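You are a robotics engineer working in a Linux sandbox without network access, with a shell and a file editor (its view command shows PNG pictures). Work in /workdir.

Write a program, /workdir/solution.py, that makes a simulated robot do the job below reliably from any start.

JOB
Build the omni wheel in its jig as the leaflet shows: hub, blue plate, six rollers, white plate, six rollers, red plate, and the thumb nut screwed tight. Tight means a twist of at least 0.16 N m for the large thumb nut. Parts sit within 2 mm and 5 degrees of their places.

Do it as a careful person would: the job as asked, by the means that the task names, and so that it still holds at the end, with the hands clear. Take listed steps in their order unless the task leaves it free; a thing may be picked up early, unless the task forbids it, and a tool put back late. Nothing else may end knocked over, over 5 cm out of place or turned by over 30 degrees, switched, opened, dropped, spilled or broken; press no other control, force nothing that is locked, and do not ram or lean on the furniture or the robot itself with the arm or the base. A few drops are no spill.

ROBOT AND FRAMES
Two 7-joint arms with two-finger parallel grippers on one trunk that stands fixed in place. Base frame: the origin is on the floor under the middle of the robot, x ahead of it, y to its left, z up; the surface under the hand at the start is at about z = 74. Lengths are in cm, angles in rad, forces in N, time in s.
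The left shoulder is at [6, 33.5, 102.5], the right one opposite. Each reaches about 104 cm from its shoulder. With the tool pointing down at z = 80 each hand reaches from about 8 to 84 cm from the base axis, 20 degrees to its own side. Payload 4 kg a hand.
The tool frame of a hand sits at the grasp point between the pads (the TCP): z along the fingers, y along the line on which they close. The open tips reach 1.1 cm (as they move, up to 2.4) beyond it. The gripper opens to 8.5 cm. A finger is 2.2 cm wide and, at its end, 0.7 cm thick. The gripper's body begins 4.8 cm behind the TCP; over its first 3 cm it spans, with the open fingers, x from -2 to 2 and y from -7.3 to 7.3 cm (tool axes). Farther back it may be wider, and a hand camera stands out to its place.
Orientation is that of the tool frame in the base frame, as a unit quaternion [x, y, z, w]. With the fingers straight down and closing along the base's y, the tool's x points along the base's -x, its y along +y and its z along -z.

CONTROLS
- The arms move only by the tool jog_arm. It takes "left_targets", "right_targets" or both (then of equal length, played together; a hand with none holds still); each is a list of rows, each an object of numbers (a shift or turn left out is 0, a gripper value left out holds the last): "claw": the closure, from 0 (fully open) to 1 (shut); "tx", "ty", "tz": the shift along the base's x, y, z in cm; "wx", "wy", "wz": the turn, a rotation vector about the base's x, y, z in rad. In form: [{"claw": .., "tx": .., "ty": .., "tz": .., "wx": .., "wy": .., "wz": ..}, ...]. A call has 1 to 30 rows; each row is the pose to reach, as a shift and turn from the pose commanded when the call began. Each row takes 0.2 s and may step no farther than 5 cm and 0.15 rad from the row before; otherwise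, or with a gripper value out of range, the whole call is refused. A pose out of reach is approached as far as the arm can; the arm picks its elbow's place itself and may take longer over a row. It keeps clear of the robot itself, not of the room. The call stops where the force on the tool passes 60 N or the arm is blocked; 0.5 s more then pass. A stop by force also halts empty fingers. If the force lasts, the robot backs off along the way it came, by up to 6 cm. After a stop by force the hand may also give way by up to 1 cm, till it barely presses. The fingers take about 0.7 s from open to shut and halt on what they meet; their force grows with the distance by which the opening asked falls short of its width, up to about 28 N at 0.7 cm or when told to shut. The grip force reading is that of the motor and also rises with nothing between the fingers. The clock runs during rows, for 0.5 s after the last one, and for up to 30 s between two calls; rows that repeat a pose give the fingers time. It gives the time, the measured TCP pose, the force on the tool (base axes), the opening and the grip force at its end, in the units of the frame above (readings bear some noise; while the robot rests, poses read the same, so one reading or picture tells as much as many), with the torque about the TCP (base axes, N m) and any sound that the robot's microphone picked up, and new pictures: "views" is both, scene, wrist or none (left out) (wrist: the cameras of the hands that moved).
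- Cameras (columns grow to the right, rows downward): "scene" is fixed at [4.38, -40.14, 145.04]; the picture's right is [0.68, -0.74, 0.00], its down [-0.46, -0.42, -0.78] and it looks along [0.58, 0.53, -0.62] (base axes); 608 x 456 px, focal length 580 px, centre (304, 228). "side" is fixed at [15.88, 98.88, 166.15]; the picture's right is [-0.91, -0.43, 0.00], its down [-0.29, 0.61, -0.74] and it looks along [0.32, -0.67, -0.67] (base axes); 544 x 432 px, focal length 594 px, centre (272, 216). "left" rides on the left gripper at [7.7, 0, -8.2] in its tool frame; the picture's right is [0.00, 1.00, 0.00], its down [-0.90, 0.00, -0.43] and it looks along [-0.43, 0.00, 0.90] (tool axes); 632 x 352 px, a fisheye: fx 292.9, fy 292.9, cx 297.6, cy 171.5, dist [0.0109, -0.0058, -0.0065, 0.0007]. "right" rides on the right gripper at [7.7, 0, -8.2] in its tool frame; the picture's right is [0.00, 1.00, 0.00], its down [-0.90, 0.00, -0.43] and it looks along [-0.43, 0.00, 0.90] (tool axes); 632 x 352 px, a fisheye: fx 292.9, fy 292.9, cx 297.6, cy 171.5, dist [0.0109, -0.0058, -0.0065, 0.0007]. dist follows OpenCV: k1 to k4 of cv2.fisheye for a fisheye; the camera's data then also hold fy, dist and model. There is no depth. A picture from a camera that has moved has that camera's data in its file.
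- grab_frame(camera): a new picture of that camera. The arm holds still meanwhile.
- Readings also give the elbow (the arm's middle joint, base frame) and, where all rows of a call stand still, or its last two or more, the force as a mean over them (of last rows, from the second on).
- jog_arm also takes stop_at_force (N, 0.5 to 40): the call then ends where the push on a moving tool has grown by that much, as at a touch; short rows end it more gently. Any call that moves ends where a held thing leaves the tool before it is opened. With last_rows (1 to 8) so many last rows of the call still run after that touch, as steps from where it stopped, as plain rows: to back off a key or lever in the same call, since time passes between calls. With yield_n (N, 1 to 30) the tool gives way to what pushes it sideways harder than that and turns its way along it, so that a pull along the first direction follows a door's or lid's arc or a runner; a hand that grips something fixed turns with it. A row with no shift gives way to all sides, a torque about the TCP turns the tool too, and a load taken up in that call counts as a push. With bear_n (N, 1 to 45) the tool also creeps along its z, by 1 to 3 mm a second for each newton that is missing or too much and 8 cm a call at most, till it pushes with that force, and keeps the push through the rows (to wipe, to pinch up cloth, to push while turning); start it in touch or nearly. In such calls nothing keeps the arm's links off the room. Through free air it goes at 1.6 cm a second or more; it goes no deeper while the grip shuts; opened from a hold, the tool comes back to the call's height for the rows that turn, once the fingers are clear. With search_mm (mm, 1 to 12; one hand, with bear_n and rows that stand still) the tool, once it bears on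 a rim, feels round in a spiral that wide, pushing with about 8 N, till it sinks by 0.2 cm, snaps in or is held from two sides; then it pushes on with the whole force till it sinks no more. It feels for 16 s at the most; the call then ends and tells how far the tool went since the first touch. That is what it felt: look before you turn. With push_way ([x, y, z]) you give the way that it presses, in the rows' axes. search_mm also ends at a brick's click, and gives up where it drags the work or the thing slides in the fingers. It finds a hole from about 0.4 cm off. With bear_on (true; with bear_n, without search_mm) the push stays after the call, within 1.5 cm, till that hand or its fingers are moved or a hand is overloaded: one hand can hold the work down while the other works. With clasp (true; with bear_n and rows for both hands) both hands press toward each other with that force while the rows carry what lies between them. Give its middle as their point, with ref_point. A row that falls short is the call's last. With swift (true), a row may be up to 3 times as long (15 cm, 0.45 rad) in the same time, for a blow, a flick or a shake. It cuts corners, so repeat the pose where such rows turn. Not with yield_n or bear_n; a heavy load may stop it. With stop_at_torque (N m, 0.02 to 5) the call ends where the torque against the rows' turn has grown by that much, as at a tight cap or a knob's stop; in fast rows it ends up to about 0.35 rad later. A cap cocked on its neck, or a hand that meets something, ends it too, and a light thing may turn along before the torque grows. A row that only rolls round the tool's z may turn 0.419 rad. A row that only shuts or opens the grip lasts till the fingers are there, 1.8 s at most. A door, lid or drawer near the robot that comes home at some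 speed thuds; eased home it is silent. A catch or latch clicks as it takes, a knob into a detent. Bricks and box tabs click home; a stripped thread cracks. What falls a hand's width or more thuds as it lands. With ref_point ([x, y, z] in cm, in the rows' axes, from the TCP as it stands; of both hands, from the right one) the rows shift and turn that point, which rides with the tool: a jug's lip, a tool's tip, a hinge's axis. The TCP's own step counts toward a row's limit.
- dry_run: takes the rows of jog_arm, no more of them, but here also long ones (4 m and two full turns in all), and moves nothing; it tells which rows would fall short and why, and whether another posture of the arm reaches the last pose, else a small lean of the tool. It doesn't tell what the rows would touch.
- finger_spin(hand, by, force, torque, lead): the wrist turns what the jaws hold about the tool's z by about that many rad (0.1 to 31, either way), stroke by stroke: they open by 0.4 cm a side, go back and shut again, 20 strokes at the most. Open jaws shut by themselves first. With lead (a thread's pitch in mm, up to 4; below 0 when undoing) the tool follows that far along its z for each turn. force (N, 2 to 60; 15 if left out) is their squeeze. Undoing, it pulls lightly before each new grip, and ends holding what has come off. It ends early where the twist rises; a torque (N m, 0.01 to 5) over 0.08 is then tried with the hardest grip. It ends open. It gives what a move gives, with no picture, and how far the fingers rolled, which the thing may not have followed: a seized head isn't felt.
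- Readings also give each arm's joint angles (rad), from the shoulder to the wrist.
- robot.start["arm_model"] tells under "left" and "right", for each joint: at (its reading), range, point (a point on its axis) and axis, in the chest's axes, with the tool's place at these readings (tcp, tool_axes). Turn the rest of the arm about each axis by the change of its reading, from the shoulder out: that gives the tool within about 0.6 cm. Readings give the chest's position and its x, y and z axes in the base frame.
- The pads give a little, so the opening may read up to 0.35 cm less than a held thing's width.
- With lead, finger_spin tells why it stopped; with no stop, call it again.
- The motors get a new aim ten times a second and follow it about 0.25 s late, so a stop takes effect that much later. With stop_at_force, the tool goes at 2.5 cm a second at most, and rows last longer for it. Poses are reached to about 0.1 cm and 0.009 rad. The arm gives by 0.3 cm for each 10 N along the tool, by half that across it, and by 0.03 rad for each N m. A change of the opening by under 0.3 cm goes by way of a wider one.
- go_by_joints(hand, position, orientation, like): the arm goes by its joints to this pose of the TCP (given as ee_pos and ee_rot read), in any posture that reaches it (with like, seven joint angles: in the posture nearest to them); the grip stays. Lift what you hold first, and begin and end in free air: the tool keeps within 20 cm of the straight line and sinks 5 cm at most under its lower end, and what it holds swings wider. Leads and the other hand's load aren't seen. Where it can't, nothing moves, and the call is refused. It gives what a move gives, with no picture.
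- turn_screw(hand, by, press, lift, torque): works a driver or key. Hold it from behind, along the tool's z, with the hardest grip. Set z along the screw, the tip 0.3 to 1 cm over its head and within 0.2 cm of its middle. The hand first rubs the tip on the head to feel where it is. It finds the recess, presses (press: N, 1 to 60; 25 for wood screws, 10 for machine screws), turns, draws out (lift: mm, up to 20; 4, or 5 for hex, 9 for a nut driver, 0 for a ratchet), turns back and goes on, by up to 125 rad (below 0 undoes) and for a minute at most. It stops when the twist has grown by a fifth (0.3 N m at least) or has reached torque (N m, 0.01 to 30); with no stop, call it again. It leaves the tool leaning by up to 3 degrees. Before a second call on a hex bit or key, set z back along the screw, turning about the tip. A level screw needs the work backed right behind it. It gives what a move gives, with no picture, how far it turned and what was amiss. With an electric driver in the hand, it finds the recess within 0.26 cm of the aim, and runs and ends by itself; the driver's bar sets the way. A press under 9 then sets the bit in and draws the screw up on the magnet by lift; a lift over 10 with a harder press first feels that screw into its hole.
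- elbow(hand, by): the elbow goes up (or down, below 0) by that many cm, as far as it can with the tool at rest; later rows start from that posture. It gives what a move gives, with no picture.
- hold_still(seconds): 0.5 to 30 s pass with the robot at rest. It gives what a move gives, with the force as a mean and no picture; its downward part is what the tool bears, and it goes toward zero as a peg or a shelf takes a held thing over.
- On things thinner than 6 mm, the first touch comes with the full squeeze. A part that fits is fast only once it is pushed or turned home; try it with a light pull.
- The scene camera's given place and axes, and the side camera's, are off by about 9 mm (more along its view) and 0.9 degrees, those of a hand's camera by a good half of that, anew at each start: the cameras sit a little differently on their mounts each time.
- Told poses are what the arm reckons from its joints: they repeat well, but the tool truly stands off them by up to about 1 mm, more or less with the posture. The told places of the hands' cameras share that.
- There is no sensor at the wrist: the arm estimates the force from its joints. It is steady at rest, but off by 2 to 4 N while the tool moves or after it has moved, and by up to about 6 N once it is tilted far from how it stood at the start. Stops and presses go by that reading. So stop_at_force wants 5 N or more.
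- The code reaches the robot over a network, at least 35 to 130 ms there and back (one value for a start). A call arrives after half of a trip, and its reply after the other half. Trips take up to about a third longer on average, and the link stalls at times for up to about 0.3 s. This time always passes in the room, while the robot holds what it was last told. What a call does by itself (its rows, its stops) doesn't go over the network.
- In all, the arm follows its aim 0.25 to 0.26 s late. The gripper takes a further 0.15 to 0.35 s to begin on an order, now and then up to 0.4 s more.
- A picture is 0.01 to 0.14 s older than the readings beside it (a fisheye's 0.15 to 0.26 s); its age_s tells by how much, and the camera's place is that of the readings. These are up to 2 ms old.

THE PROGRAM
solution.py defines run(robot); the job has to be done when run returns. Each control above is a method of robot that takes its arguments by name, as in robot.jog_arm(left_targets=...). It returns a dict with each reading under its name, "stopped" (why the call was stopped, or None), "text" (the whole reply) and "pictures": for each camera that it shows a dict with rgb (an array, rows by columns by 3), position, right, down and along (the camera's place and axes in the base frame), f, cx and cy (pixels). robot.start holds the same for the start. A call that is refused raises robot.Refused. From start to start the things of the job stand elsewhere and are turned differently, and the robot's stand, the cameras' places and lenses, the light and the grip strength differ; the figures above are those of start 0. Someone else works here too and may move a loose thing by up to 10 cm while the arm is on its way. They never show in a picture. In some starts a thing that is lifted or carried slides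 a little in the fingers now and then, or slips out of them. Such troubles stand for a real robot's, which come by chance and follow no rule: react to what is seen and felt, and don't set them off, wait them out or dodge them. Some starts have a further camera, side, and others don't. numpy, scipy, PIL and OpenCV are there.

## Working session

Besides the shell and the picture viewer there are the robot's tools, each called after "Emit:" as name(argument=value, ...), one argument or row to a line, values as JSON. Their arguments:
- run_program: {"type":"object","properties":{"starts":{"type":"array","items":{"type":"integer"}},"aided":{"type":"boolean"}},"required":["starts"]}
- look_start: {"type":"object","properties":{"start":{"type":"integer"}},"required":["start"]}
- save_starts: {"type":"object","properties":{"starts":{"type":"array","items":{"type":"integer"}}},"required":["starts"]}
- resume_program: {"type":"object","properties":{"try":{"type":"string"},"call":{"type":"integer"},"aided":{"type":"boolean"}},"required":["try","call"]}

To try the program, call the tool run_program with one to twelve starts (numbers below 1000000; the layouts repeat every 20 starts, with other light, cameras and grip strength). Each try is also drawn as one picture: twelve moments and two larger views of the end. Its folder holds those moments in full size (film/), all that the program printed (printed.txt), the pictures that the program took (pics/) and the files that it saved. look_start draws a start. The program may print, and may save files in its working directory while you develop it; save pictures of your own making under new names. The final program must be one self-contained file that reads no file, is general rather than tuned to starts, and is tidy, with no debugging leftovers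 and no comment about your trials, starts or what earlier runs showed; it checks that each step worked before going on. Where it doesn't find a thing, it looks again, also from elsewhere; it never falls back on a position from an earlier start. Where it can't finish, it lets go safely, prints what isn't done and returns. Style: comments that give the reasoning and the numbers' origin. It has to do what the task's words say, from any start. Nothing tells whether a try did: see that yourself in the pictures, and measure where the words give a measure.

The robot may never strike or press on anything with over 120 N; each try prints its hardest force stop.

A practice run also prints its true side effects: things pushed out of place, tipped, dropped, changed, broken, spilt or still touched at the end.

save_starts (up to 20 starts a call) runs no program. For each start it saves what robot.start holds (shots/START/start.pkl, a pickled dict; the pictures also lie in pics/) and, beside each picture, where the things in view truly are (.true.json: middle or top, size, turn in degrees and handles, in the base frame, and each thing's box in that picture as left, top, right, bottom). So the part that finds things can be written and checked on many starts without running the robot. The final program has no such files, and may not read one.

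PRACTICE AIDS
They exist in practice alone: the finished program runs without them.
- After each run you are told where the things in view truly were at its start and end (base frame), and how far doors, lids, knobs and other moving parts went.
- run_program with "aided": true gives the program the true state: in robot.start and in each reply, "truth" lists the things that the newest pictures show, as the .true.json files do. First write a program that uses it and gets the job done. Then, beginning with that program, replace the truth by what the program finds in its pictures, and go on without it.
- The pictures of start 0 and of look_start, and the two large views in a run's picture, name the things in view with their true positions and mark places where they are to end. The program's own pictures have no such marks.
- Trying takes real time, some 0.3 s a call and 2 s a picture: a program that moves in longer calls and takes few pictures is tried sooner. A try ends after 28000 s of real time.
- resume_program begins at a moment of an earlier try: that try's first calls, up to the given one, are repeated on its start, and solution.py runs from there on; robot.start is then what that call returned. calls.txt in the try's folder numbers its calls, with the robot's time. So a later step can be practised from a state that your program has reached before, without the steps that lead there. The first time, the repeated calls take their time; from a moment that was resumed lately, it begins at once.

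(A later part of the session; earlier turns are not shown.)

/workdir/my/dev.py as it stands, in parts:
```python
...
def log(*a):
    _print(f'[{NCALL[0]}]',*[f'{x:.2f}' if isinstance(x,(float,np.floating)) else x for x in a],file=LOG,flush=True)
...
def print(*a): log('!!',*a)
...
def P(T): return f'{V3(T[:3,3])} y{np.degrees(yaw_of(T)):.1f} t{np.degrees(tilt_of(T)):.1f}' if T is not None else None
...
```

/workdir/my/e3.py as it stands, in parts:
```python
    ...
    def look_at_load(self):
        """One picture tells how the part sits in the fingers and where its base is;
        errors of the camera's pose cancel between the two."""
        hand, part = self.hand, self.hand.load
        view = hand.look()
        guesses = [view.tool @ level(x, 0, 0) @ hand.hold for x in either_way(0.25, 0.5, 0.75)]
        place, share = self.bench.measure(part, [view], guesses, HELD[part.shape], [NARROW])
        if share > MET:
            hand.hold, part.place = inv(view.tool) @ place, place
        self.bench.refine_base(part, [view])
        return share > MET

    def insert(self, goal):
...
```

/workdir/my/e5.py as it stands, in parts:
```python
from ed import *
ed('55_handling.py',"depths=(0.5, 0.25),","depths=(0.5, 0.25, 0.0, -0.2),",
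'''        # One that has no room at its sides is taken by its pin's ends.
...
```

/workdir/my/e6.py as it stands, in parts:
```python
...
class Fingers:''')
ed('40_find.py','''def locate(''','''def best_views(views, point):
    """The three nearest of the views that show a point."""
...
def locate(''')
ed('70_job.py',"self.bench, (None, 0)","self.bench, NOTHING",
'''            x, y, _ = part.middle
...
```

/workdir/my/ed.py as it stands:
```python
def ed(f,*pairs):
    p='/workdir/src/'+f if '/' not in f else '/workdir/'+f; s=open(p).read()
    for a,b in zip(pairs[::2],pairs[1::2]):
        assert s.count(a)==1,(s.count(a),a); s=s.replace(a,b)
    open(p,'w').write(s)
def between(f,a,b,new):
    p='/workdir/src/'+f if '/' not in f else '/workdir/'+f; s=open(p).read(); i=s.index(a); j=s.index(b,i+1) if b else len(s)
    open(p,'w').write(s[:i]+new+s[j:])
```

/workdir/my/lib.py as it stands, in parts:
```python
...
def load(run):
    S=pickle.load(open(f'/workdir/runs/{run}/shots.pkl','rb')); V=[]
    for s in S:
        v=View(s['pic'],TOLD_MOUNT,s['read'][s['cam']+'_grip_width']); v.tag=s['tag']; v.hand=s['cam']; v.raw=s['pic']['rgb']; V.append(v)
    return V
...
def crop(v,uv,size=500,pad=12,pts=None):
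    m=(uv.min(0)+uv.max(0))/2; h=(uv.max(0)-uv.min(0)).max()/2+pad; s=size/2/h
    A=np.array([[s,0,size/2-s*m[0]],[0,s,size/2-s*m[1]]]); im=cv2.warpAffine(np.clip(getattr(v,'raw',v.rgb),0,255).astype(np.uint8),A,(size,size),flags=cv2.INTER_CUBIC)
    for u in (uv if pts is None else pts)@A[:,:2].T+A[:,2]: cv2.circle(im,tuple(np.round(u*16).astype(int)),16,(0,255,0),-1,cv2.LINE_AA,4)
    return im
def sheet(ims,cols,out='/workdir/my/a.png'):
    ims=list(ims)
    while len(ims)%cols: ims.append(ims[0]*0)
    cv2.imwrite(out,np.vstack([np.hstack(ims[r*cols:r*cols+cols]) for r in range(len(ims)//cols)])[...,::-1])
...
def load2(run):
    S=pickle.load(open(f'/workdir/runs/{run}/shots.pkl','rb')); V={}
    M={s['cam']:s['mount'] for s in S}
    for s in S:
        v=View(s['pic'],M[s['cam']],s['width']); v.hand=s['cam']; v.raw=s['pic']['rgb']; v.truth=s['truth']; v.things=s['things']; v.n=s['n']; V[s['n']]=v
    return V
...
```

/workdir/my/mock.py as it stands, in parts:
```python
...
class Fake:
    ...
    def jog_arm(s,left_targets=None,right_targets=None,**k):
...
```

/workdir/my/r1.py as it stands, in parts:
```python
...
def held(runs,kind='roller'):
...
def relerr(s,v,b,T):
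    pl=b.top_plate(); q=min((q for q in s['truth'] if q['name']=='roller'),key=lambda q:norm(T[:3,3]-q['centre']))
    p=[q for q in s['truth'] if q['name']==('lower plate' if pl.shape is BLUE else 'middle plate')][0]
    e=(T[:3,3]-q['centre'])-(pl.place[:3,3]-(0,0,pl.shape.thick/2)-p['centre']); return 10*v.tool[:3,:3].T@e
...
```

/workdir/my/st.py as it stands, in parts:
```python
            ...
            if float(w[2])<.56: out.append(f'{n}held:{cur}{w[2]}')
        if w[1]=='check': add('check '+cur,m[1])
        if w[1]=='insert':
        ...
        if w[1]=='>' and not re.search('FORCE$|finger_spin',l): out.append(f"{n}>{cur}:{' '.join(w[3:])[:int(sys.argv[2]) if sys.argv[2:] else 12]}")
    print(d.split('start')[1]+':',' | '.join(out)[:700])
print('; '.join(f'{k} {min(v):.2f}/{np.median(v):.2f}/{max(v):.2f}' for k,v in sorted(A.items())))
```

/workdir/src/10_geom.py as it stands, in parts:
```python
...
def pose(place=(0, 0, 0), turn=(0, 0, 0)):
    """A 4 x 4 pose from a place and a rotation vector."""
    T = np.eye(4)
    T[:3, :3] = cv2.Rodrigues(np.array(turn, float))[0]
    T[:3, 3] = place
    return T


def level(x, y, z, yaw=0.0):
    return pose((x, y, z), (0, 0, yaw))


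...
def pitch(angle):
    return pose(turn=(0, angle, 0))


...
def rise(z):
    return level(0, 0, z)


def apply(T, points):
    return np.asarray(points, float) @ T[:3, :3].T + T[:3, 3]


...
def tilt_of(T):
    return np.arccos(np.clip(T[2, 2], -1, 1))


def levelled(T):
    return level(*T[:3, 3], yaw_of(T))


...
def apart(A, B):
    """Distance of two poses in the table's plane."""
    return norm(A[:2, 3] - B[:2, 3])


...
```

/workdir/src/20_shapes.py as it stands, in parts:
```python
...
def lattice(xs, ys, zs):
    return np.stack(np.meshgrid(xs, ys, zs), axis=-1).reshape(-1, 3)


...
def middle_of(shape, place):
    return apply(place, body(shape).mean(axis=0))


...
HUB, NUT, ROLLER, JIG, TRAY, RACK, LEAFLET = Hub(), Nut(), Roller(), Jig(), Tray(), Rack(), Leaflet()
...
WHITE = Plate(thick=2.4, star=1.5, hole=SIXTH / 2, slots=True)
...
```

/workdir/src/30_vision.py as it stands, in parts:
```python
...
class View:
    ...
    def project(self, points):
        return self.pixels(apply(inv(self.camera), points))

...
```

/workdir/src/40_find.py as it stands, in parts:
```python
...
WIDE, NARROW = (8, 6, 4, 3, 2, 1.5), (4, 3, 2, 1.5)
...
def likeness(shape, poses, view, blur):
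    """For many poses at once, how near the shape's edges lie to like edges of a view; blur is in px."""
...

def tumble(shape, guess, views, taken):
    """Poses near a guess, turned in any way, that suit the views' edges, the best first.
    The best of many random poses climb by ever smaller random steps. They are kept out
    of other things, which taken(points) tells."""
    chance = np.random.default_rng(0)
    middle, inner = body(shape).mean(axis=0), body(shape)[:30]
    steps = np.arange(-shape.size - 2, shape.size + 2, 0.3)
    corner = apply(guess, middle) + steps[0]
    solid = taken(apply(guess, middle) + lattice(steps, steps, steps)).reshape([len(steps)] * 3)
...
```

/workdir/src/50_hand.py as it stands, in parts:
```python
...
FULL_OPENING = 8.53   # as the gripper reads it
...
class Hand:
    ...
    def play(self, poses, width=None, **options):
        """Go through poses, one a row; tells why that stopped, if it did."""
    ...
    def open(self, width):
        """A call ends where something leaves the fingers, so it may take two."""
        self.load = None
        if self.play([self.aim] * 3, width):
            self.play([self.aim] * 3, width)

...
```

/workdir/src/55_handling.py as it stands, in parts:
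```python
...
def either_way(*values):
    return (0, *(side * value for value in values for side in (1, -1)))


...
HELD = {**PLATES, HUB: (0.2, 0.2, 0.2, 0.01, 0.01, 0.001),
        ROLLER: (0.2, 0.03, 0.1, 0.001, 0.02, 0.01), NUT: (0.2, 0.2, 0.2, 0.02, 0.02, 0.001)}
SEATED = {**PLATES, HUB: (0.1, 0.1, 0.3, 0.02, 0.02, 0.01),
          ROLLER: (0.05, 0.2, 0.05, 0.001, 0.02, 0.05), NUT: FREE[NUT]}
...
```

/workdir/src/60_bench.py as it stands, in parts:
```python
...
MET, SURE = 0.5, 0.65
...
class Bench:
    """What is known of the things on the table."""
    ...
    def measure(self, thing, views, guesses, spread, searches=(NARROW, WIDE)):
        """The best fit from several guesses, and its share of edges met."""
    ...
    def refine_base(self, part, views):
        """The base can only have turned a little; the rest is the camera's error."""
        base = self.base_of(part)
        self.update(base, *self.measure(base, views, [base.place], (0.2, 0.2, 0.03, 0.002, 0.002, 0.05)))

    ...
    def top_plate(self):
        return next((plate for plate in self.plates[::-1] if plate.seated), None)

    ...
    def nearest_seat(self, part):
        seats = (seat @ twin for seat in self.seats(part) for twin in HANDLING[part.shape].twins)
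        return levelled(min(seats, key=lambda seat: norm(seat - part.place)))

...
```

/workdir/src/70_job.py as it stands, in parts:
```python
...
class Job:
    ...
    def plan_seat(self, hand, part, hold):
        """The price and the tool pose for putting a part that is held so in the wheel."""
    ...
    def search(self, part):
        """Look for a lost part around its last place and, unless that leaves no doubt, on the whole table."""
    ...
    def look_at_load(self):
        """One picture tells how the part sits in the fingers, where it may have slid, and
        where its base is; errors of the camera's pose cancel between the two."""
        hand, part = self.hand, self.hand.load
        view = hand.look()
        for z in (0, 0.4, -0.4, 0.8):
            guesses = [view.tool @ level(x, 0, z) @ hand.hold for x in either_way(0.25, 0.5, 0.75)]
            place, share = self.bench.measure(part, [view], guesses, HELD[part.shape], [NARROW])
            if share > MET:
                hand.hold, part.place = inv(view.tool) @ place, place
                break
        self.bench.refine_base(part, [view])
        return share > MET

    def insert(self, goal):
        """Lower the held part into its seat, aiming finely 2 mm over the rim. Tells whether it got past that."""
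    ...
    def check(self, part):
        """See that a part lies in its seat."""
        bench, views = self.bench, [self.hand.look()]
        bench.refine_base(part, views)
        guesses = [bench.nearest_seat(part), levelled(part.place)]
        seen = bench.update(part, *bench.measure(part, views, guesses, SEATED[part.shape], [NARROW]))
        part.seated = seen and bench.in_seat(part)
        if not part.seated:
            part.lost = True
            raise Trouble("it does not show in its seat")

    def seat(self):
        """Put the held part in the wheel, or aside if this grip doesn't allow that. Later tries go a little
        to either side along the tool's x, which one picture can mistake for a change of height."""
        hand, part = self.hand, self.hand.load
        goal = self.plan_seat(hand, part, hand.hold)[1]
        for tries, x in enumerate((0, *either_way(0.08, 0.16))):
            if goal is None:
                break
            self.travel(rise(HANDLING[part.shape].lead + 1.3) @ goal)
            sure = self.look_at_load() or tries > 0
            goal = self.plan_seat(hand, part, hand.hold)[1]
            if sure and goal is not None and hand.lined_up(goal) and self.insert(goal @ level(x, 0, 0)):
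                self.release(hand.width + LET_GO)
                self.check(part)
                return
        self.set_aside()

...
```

View /workdir/my/a.png

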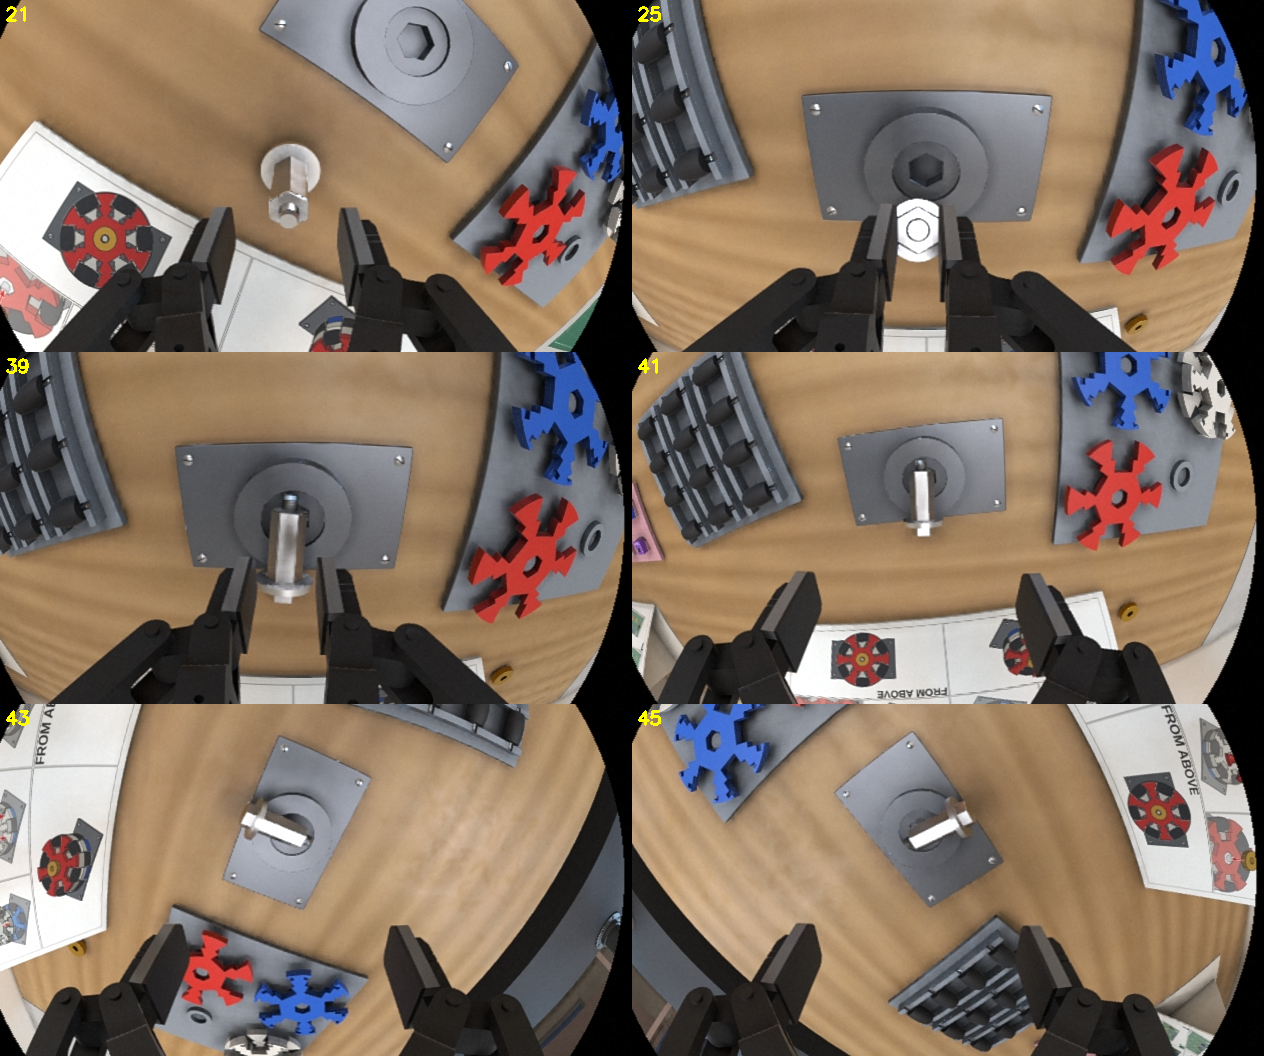

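```bash
cd /workdir/my && python - <<'E'
from ed import *
between('70_job.py','        for z in (0, 0.4, -0.4, 0.8):','        self.bench.refine_base(part, [view])','''        guesses = [view.tool @ level(x, 0, 0) @ hand.hold for x in either_way(0.25, 0.5, 0.75)]
        place, share = self.bench.measure(part, [view], guesses, HELD[part.shape], [NARROW])
        if share <= MET:
            place, share = self.bench.measure(part, [view], slides(part.shape, hand.hold, view), HELD[part.shape])
        if share > MET:
            hand.hold, part.place = inv(view.tool) @ place, place
''')
ed('40_find.py','def tumble(','''def slides(shape, hold, view):
    """The likeliest of the poses to which a held part can slide and turn without leaving the pads."""
    changes = lattice(np.arange(-2, 2.1, 0.2), np.arange(-1, 3.5, 0.2), np.arange(-1, 1.05, 0.1))
    poses = view.tool @ np.array([pitch(turn) @ level(x, 0, z) for x, z, turn in changes]) @ hold
    return poses[np.argsort(-likeness(shape, poses, view, 3))[:16]]


def tumble(''')
E
cat > r4.py <<'E'
from r1 import *
runs=sorted(glob.glob('../runs/01[13]_start*'))
for kind in sys.argv[1:]:
    A=[]
    for k,(run,s,v,b,part) in enumerate(held(runs,kind)):
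        if kind=='roller' and k%7: continue
        G=[v.tool@level(x,0,0)@s['hold'] for x in either_way(.25,.5,.75)]
        T,sh=b.measure(part,[v],G,HELD[part.shape],[NARROW]); U,su=b.measure(part,[v],slides(part.shape,s['hold'],v),HELD[part.shape])
        d=norm(middle_of(part.shape,T)-middle_of(part.shape,U)); A.append(d)
        if d>.3 or sh<.5: print(kind,run,s['n'],f'{sh:.2f} {su:.2f}',(10*(middle_of(part.shape,v.tool@s['hold'])-middle_of(part.shape,U))).round(),f't{np.degrees(tilt_of(U)):.0f}')
    print(kind,len(A),np.percentile(A,[50,90,100]))
E
python r4.py hub white blue > o0 2>&1 & python r4.py thumb roller; wait; cat o0; awk '/^\[(19[0-9]|20[0-9]|21[0-9]|22[0-9])\]/' ../runs/013_start62/log.txt | grep -v settle| cut -c1-150;  awk '/^\[(25[0-9]|26[0-9]|27[0-9])\]/' ../runs/013_start79/log.txt | grep -v settle| cut -c1-150; awk '/^\[(27[0-9]|28[0-9]|29[0-9]|30[0-9]|31[0-9])\]/' ../runs/013_start75/log.txt | cut -c1-150
```

```text
thumb 21 [0.028 0.065 0.181]
roller 011_start44 81 0.92 0.92 [-1.  1.  1.] t11
roller 011_start44 350 0.94 0.89 [-1.  1.  1.] t11
roller 011_start53 97 0.77 0.81 [ 0.  0. -4.] t5
roller 013_start61 137 0.86 0.89 [1. 1. 3.] t11
roller 013_start66 136 0.80 0.84 [ 3.  0. -4.] t6
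roller 013_start68 215 0.86 0.86 [0. 3. 4.] t11
roller 40 [0.156 0.327 0.411]
hub 011_start12 26 0.68 0.63 [-3.  0.  5.] t11
hub 011_start2 25 0.64 0.43 [-5.  1.  9.] t17
hub 011_start43 25 0.71 0.51 [-5.  0. 11.] t17
hub 011_start44 26 0.60 0.41 [-5.  0.  9.] t17
hub 011_start46 25 0.67 0.65 [-13.  -1.  33.] t29
hub 011_start53 25 0.59 0.52 [-2. -4. 11.] t12
hub 011_start54 25 0.53 0.47 [-3.  0.  5.] t12
hub 011_start56 25 0.62 0.53 [-8.  0. 31.] t28
hub 013_start60 36 0.65 0.60 [-3. -0.  4.] t6
hub 013_start61 25 0.65 0.54 [-4. -0.  8.] t11
hub 013_start62 25 0.71 0.50 [-3. -0.  6.] t11
hub 013_start65 25 0.27 0.70 [-17.  -1.  20.] t31
hub 013_start65 106 0.66 0.55 [-3. -5. 15.] t11
hub 013_start66 25 0.56 0.50 [-4. -0. 10.] t17
hub 013_start67 26 0.65 0.58 [-3.  0.  5.] t6
hub 013_start75 25 0.61 0.49 [-5. -0.  9.] t17
hub 013_start79 26 0.63 0.55 [ 1. -1.  4.] t11
hub 23 [0.682 2.701 3.59 ]
white 011_start53 188 0.45 0.97 [-0. -0.  6.] t0
white 013_start65 247 0.50 0.95 [ 0. -0.  5.] t0
white 013_start75 177 0.41 0.97 [-0. -2.  7.] t11
white 013_start79 170 0.47 0.95 [ 0. -0.  6.] t0
white 22 [0.    0.532 0.654]
blue 22 [0.    0.    0.001]
[192] check roller 8 True 0.90 (0.4,-0.4,0.3)mm(-0.0,-0.2,0.1) err(2,-0,0) tt90 twist-0.0
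[192] == ['roller 9'] 333s
[194] refine roller 9 0.68 (67.33,-19.35,76.25) y55.6 t0.0 err(0,-0,0) tt90
[194] grip right lean0 roll2.4 hold(-0.00,0.00,1.86)
[196] width 2.12
[196] == ['roller 9'] 341s
[198] held 0.89 (0.5,0.0,-0.6) (-0.0,-0.4,0.4) err(1,0,1) tt90 base 0.96
[200] insert False (0.3,0.3,10.3) lean0
[202] held 0.91 (0.1,0.0,-0.1) (-0.0,0.0,0.2) err(1,-1,0) tt90 base 0.96
[213] insert False (0.1,0.4,10.3) lean0
[215] held 0.94 (-0.0,-0.0,0.0) (-0.0,0.0,0.2) err(1,0,0) tt90 base 0.98
[218] insert True (0.2,0.6,10.2) lean0
[221] check roller 9 True 0.62 (1.3,-0.4,0.8)mm(0.0,-0.3,-0.2) err(2,0,-5) tt106 twist-0.3
[221] == ['roller 10'] 372s
[223] refine roller 10 0.78 (63.63,-16.65,76.26) y54.9 t0.0 err(0,-0,1) tt90
[223] grip right lean0 roll2.5 hold(-0.00,0.00,1.86)
[225] width 2.12
[225] == ['roller 10'] 381s
[227] held 0.86 (-0.4,-0.0,-0.9) (0.0,-0.5,-0.2) err(1,-0,1) tt90 base 0.95
[250] width 2.11
[250] == ['roller 12'] 438s
[252] held 0.79 (-0.5,-0.1,-0.6) (-0.0,-0.2,0.9) err(0,1,0) tt90 base 0.94
[260] insert False (0.3,0.7,10.5) lean0
[262] held 0.91 (0.0,0.0,-0.0) (-0.0,-0.0,0.8) err(0,1,0) tt90 base 0.94
[270] insert True (-0.2,-0.4,9.0) lean0
[273] check roller 12 True 0.85 (-0.1,0.1,-0.2)mm(-0.0,-0.0,-0.2) err(0,1,1) tt90 twist-1.3
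[273] == ['red plate'] 464s
[278] refine red plate 0.99 (70.82,12.71,76.94) y-0.1 t0.1 err(0,0,1) tt0
[278] grip left lean0 roll0.8 hold(-0.00,-0.00,1.17)
[271] width 2.11
[271] == ['roller 12'] 447s
[273] held 0.79 (0.8,0.1,-1.3) (-0.0,-0.8,0.5) err(1,-1,2) tt90 base 0.93
[274] settle (-0.1,-0.1,0.2)a(0.0,0.0,0.0)
[275] insert True (0.2,-0.2,10.3) lean1
[278] check roller 12 True 0.88 (0.1,0.2,0.4)mm(-0.0,-0.4,-0.1) err(1,-1,1) tt90 twist-0.1
[278] == ['red plate'] 458s
[283] refine red plate 0.98 (67.25,15.46,76.93) y5.6 t0.2 err(-1,-1,1) tt0
[287] refine red plate 0.99 (67.26,15.51,76.96) y5.6 t0.3 err(-0,-1,1) tt0
[287] grip left lean0 roll0.9 hold(-0.00,-0.00,1.17)
[289] settle (-0.2,0.1,-0.1)a(0.0,0.0,0.0)
[292] width 6.77
[294] !! red plate: the grip missed
[294] == ['red plate'] 485s
[300] spot_fallen red plate True 0.74 (66.76,16.21,77.13) y8.6 t10.5 err(0,-1,-0) tt10
[300] check red plate False 0.74 (123.8,161.8,-29.3)mm(-9.2,-5.1,8.0) err(-124,-162,29) tt10 twist-0.1
[300] == ['red plate'] 498s
[304] refine red plate 0.97 (66.73,16.26,77.17) y8.6 t10.2 err(-0,-0,0) tt10
[304] grip left lean10 roll5.0 hold(-0.00,-0.00,1.17)
[312] settle (-0.4,0.1,-0.0)a(0.0,0.0,0.0) (-0.4,-0.0,0.2)a(0.3,-0.0,0.0) (-0.4,-0.0,0.1)a(0.5,-0.0,-0.1) (0.7,-0.2,-0.1)a(0.8,-0.0,-0.2) (0.7,-0.3,-0
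[315] width 5.48
[315] == ['red plate'] 547s
[317] held 0.97 (0.3,-0.0,-0.2) (0.1,-0.2,0.1) err(-0,-0,1) tt0 base 0.39
[318] settle (0.0,0.2,-0.2)a(0.0,0.0,0.0)
```

```bash
cd /workdir/my && python - <<'E'
from ed import *
ed('70_job.py','''        if share <= MET:
            place, share = self.bench.measure(part, [view], slides(part.shape, hand.hold, view), HELD[part.shape])
''','''        if share < SURE:
            slid = self.bench.measure(part, [view], slides(part.shape, hand.hold, view), HELD[part.shape])
            if slid[1] > share + 0.2:   # the best of so many poses fits a little better by chance
                place, share = slid
''')
E
cat > c1.py <<'E'
from lib import *
import os,re,sys
A=[]
for d in sorted(glob.glob(f'../runs/{sys.argv[1]}_start*')):
    run=os.path.basename(d); V=load2(run); ns=sorted(V); S={s['n']:s for s in pickle.load(open(d+'/shots.pkl','rb'))}
    for p,n in zip(ns,ns[1:]):
        if not (S[p]['load'] or '').startswith('roller') or S[n]['load']: continue
        v=V[n]; b=Bench()
        for t,q in zip(b.things,v.things): _,t.place,t.lost,t.racked,t.seated=q
        r=[t for t in b.rollers if t.name==S[p]['load']][0]
        if apart(r.place,b.jig.place)>7 or r.lost: continue
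        b.refine_base(r,[v]); seat=b.nearest_seat(r)
        q=min((q for q in v.truth if q['name']=='roller'),key=lambda q:norm(seat[:3,3]-q['centre']))
        s0=b.measure(r,[v],[seat],SEATED[ROLLER],[NARROW])[1]
        s1=[b.measure(r,[v],[seat@pose((0,0,.45),(0,a,0))],SEATED[ROLLER],[NARROW])[1] for a in (.26,-.26)]
        A.append((s0,max(s1)))
        if s0<.72 or max(s1)>s0-.05 or abs(q['tilt']-90)>3: print(run,n,f'{s0:.2f}',np.round(s1,2),q['tilt'],round(q['centre'][2]-seat[2,3],1))
print(len(A),np.percentile(A,[2,10,50,90,98],axis=0).T)
E
python c1.py '01[01]' > o0 2>&1 & python c1.py 013; wait; cat o0
```

```text
013_start60 266 0.71 [0.57 0.49] 90 0.1
013_start61 184 0.60 [0.85 0.59] 106 0.6
013_start62 119 0.78 [0.73 0.75] 90 -0.1
013_start62 221 0.62 [0.83 0.48] 106 0.5
013_start65 152 0.71 [0.65 0.65] 90 -0.0
013_start66 75 0.83 [0.78 0.55] 90 -0.1
013_start68 237 0.71 [0.62 0.45] 90 0.1
013_start69 91 0.78 [0.76 0.68] 90 -0.0
013_start75 219 0.64 [0.9  0.63] 106 0.4
013_start75 255 0.73 [0.9  0.49] 106 0.5
013_start75 267 0.64 [0.81 0.61] 106 0.5
013_start77 123 0.80 [0.76 0.48] 90 -0.1
013_start77 166 0.66 [0.61 0.43] 90 -0.0
144 [[0.643 0.762 0.85  0.904 0.951]
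 [0.565 0.609 0.696 0.783 0.836]]
011_start12 148 0.78 [0.74 0.65] 90 -0.0
011_start30 170 0.71 [0.63 0.44] 90 -0.0
011_start30 246 0.71 [0.59 0.48] 90 -0.0
011_start46 202 0.68 [0.65 0.48] 90 0.1
011_start53 247 0.46 [0.75 0.48] 106 0.5
011_start54 471 0.61 [0.81 0.6 ] 106 0.5
121 [[0.688 0.756 0.85  0.925 0.928]
 [0.537 0.585 0.674 0.761 0.793]]
```

```bash
cd /workdir/my && python - <<'E'
import glob,re,numpy as np
G=[]
for d in sorted(glob.glob('../runs/01[13]_start*')):
    dz=dx=0; own=[]
    for l in open(d+'/log.txt'):
        if ' == ' in l: cur=l
        if ' grip ' in l: dz=dx=0
        if '] held' in l and 'roller' in cur:
            v=eval(re.search(r'\(.*?\)',l)[0]); dz+=v[2]; dx+=v[0]
        if '] insert' in l and 'roller' in cur:
            v=eval(re.search(r'\(.*?\)',l)[0]); ex=v[2]-(8-dz)-.19*int(l.split('lean')[1])
            if 'False' in l and '013' in d: print('  retry',d[-11:],round(ex,1))
        if 'check roller' in l and 'True' in l:
            k=int(l.split()[3])
            if 'tt106' in l: print('TILT',d[-11:],k,round(ex,1),round(dx,1),round(dz,1))
            else: G.append((k,ex)); own.append((ex,dx,dz))
    print(d[-11:],np.median(own,0).round(1),end='; ')
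G=np.array(G); print()
for m in (G[:,0]<=6,G[:,0]>6): print(np.percentile(G[m,1],[0,10,50,90,97,100]).round(1))
E
python - <<'E'
import sys; sys.path.insert(0,'/workdir/my')
from lib import *
ims=[]
for run,n in (('013_start61',184),('013_start62',221),('013_start75',219),('013_start75',255),('011_start54',471)):
    V=load2(run); ns=sorted(V); S={s['n']:s for s in pickle.load(open(f'/workdir/runs/{run}/shots.pkl','rb'))}
    for k in (ns[ns.index(n)-1],n):
        v=V[k]; c=v.project(apply(v.tool,[(0,0,2.8 if k<n else 6.4)])); ims.append(crop(v,c,280,60 if k<n else 45,pts=np.zeros((0,2))))
sheet(ims[::2]+ims[1::2],5)
E
```

```text
011_start11 [ 0.   0.5 -0.8]; 011_start12 [-0.   1.  -1.2]; /011_start2 [ 0.3 -0.2 -0.5]; 011_start30 [-0.  -0.5 -0.4]; 011_start43 [-0.2  0.7 -1.4]; 011_start44 [-0.2  0.4 -1.6]; 011_start46 [ 0.1 -0.1 -0.8]; 011_start53 [-0.2 -0.4 -0.1]; TILT 011_start54 9 1.8 -1.0 0.7
011_start54 [-0.1  0.7 -1.5]; 011_start56 [ 0.1  0.6 -1.5]; 013_start60 [ 0.  -0.4  0.4]; TILT 013_start61 7 -0.2 5.6 -2.1
013_start61 [ 0.1  0.6 -0.7];   retry 013_start62 1.7
  retry 013_start62 1.6
TILT 013_start62 9 1.5 0.6 -0.7
013_start62 [-0.2  0.2 -0.9]; 013_start65 [ 0.   0.2 -0.6]; 013_start66 [ 0.3  0.6 -1. ]; 013_start67 [ 0.3  0.2 -0.9]; 013_start68 [-0.1 -0.4  0.2]; 013_start69 [-0.   0.6 -0.6]; TILT 013_start75 8 0.6 0.7 -1.6
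TILT 013_start75 10 0.8 3.6 -2.1
TILT 013_start75 11 1.0 4.1 -1.9
013_start75 [ 0.4  0.8 -1.6]; 013_start77 [ 0.   0.5 -0.8]; 013_start78 [-0.   0.8 -1. ];   retry 013_start79 1.9
013_start79 [ 0.4 -0.1 -0.4]; 
[-1.  -0.6  0.   0.6  0.8  1.3]
[-1.  -0.6  0.1  0.7  1.1  1.6]
```

View /workdir/my/a.png

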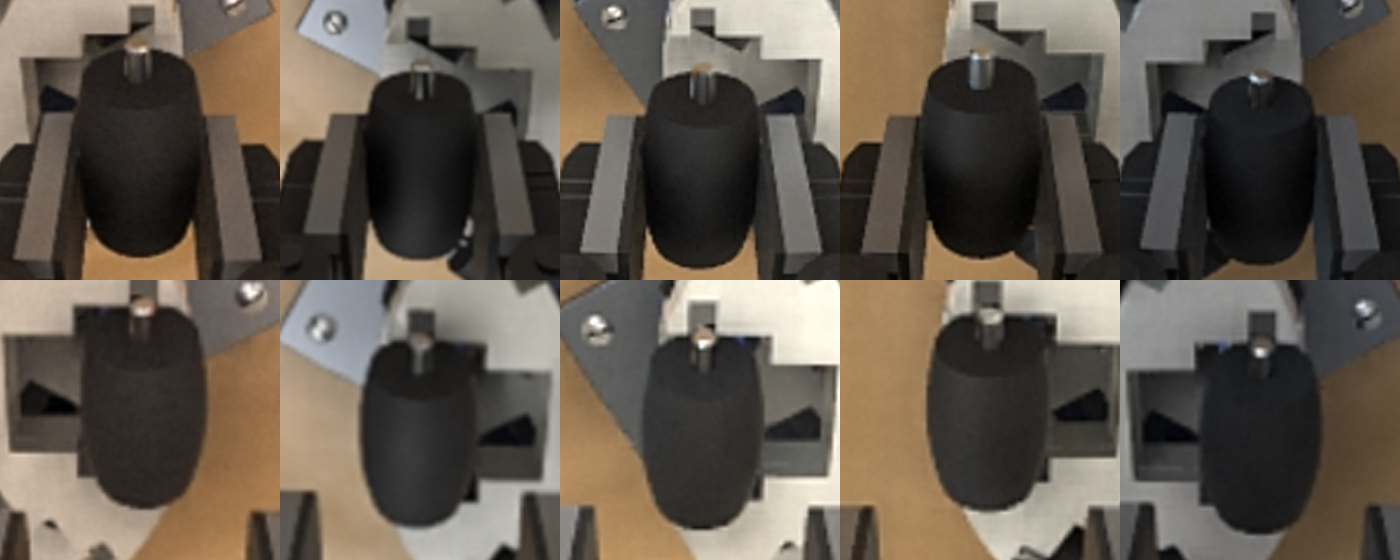

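```bash
cd /workdir/my && cat > r2.py <<'E'
from r1 import *
R=[]
for run,s,v,b,part in held(sorted(glob.glob(f'../runs/{sys.argv[1]}_start*'))):
    b.refine_base(part,[v]); r=[b.top_plate().shape is WHITE]
    for sx,sz,c in ((.2,.2,0),(.2,.1,0),(.2,.1,-.08),(.4,.1,-.08),(.4,.15,-.08),(.4,.25,-.08)):
        G=[v.tool@level(x,0,c)@s['hold'] for x in either_way(.25,.5)]
        T,sh=b.measure(part,[v],G,(sx,0.03,sz,0.001,0.02,0.01),[NARROW]); r+=[relerr(s,v,b,T)[0]]
    R.append(r)
    if (run[-2:],s['n']//10) in (('61',17),('62',19),('75',20),('75',21),('75',24),('75',25),('75',26),('54',46),('53',23)): print(run,s['n'],np.round(r,1))
pickle.dump(R,open(f'r2_{sys.argv[2]}.pkl','wb'))
E
python r2.py '01[01]' 0 > o0 2>&1 & python r2.py 013 1; wait; cat o0; python - <<'E'
import pickle,numpy as np
np.set_printoptions(precision=2,suppress=True)
R=np.array(pickle.load(open('r2_0.pkl','rb'))+pickle.load(open('r2_1.pkl','rb')))
for w in (0,1):
    X=R[R[:,0]==w,1:]; print(len(X),X.mean(0),X.std(0),X.min(0),X.max(0))
E
```

```text
013_start61 177 [ 1.  -1.  -1.3 -1.2 -1.1 -0.9 -0.8]
013_start62 198 [1.  0.2 0.1 0.2 0.2 0.2 0.2]
013_start75 209 [ 1.  -0.6 -0.9 -0.7 -0.7 -0.6 -0.5]
013_start75 245 [ 1.  -0.3 -0.6 -0.5 -0.4 -0.2 -0.1]
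013_start75 261 [1.  0.2 0.  0.2 0.2 0.3 0.5]
011_start53 234 [ 1.  -1.7 -1.1 -1.1 -1.1 -1.5 -1.8]
011_start54 466 [ 1.  -1.3 -1.2 -1.1 -1.1 -1.2 -1.3]
137 [ 0.17 -0.    0.18  0.18  0.2   0.22] [0.55 0.46 0.45 0.45 0.47 0.49] [-1.01 -1.08 -0.94 -0.92 -0.94 -0.98] [3.18 1.17 1.32 1.34 1.43 1.5 ]
137 [-0.09 -0.19 -0.06 -0.04 -0.04 -0.03] [0.5  0.46 0.47 0.48 0.49 0.51] [-1.72 -1.32 -1.2  -1.17 -1.55 -1.84] [1.25 1.08 1.25 1.29 1.34 1.38]
```

```bash
cd /workdir/my && for r in 008 009 010 011 013; do echo $r $(grep -h "check roller" ../runs/${r}_start*/log.txt | wc -l) $(grep -H "check roller" ../runs/${r}_start*/log.txt | grep -v "tt9[0-2]\|tt8[89]" | sed 's/.*start\([0-9]*\).*check roller \([0-9]*\).* \(tt[0-9]*\).*/\1:r\2:\3/'); done
```

```text
008 131 0:r7:tt106 0:r11:tt106 8:r12:tt106
009 0
010 0
011 122 53:r7:tt106 54:r9:tt106
013 144 61:r7:tt106 62:r9:tt106 75:r8:tt106 75:r10:tt106 75:r11:tt106
```

```bash
cd /workdir/my && python - <<'E'
from ed import *
ed('55_handling.py','ROLLER: (0.2, 0.03, 0.1,','ROLLER: (0.4, 0.03, 0.12,')
ed('70_job.py','''        guesses = [bench.nearest_seat(part), levelled(part.place)]
''','''        guesses = [bench.nearest_seat(part), levelled(part.place)]
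        if part.shape is ROLLER:
            # With one end on its pocket's rim a roller leans by 15 degrees, yet looks much like a seated one.
            guesses += [guesses[0] @ rise(0.45) @ pitch(lean) for lean in (0.26, -0.26)]
''','''        goal = self.plan_seat(hand, part, hand.hold)[1]
        for tries, x in enumerate((0, *either_way(0.08, 0.16))):
''','''        goal = self.plan_seat(hand, part, hand.hold)[1]
        # Against the white plate a held roller measures 0.4 mm short of its place along that x.
        bias = 0.04 * (part.shape is ROLLER and self.bench.top_plate().shape is WHITE)
        for tries, x in enumerate(-bias - np.array([0, *either_way(0.08, 0.16)])):
''')
E
cat > stress.py <<'E'

# ---- stress: deliberate drops and misplaced rollers
undo=lambda j:None
RNG=[]; DROPPED=Counter()
_seat=Job.seat
def seat(self):
    if not RNG: RNG.append(np.random.default_rng(int(abs(self.hands[0].mount[:3,3]).sum()*1e6)))
    h=self.hand; p=h.load; rng=RNG[0]
    if not DROPPED[p] and rng.random()<(.12 if p.shape is ROLLER else .25 if p.shape is not NUT else .5):
        DROPPED[p]+=1; play=h.play
        def drop(poses,width=None,**o):
            del h.play; k=int(rng.integers(2,max(3,len(poses)-2))); play(poses[:k]); log('DROP',p.name,k,len(poses),P(p.place))
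            h.robot.jog_arm(**{h.side+'_targets':[dict(claw=1-(h.width+.5)/FULL_OPENING)]*2})
            play([h.aim]*3,0); play([h.aim]*3,0); return play(poses[k:])
        h.play=drop
    try: return _seat(self)
    finally: h.__dict__.pop('play',None)
Job.seat=seat
_ins=Job.insert
def insert(self,goal):
    p=self.hand.load
    if p.shape is ROLLER and not DROPPED[p] and RNG[0].random()<.12:
        DROPPED[p]+=1; log('SKEW',p.name); _ins(self,goal@level(RNG[0].choice([-.15,.15]),0,0)); return True
    return _ins(self,goal)
Job.insert=insert
E
sed -i "s/        if w\[1\]=='check': add/        if w[1] in ('DROP','SKEW'): out.append(f'{n}{w[1]}:{w[2][:3]}')\n        if w[1]=='check': add/; s/\[:700\]/[:1100]/" st.py
sed -i "s/    print(d.split('start')\[1\]+':',' | '.join(out)/    print(d.split('start')[1]+':',re.sub(r'it slipped out of the fingers','slip',' | '.join(out)).replace('it does not show in its seat','unseated')/" st.py
cd .. && my/build.sh my/dev.py my/stress.py
```

```text
1858 solution.py
```

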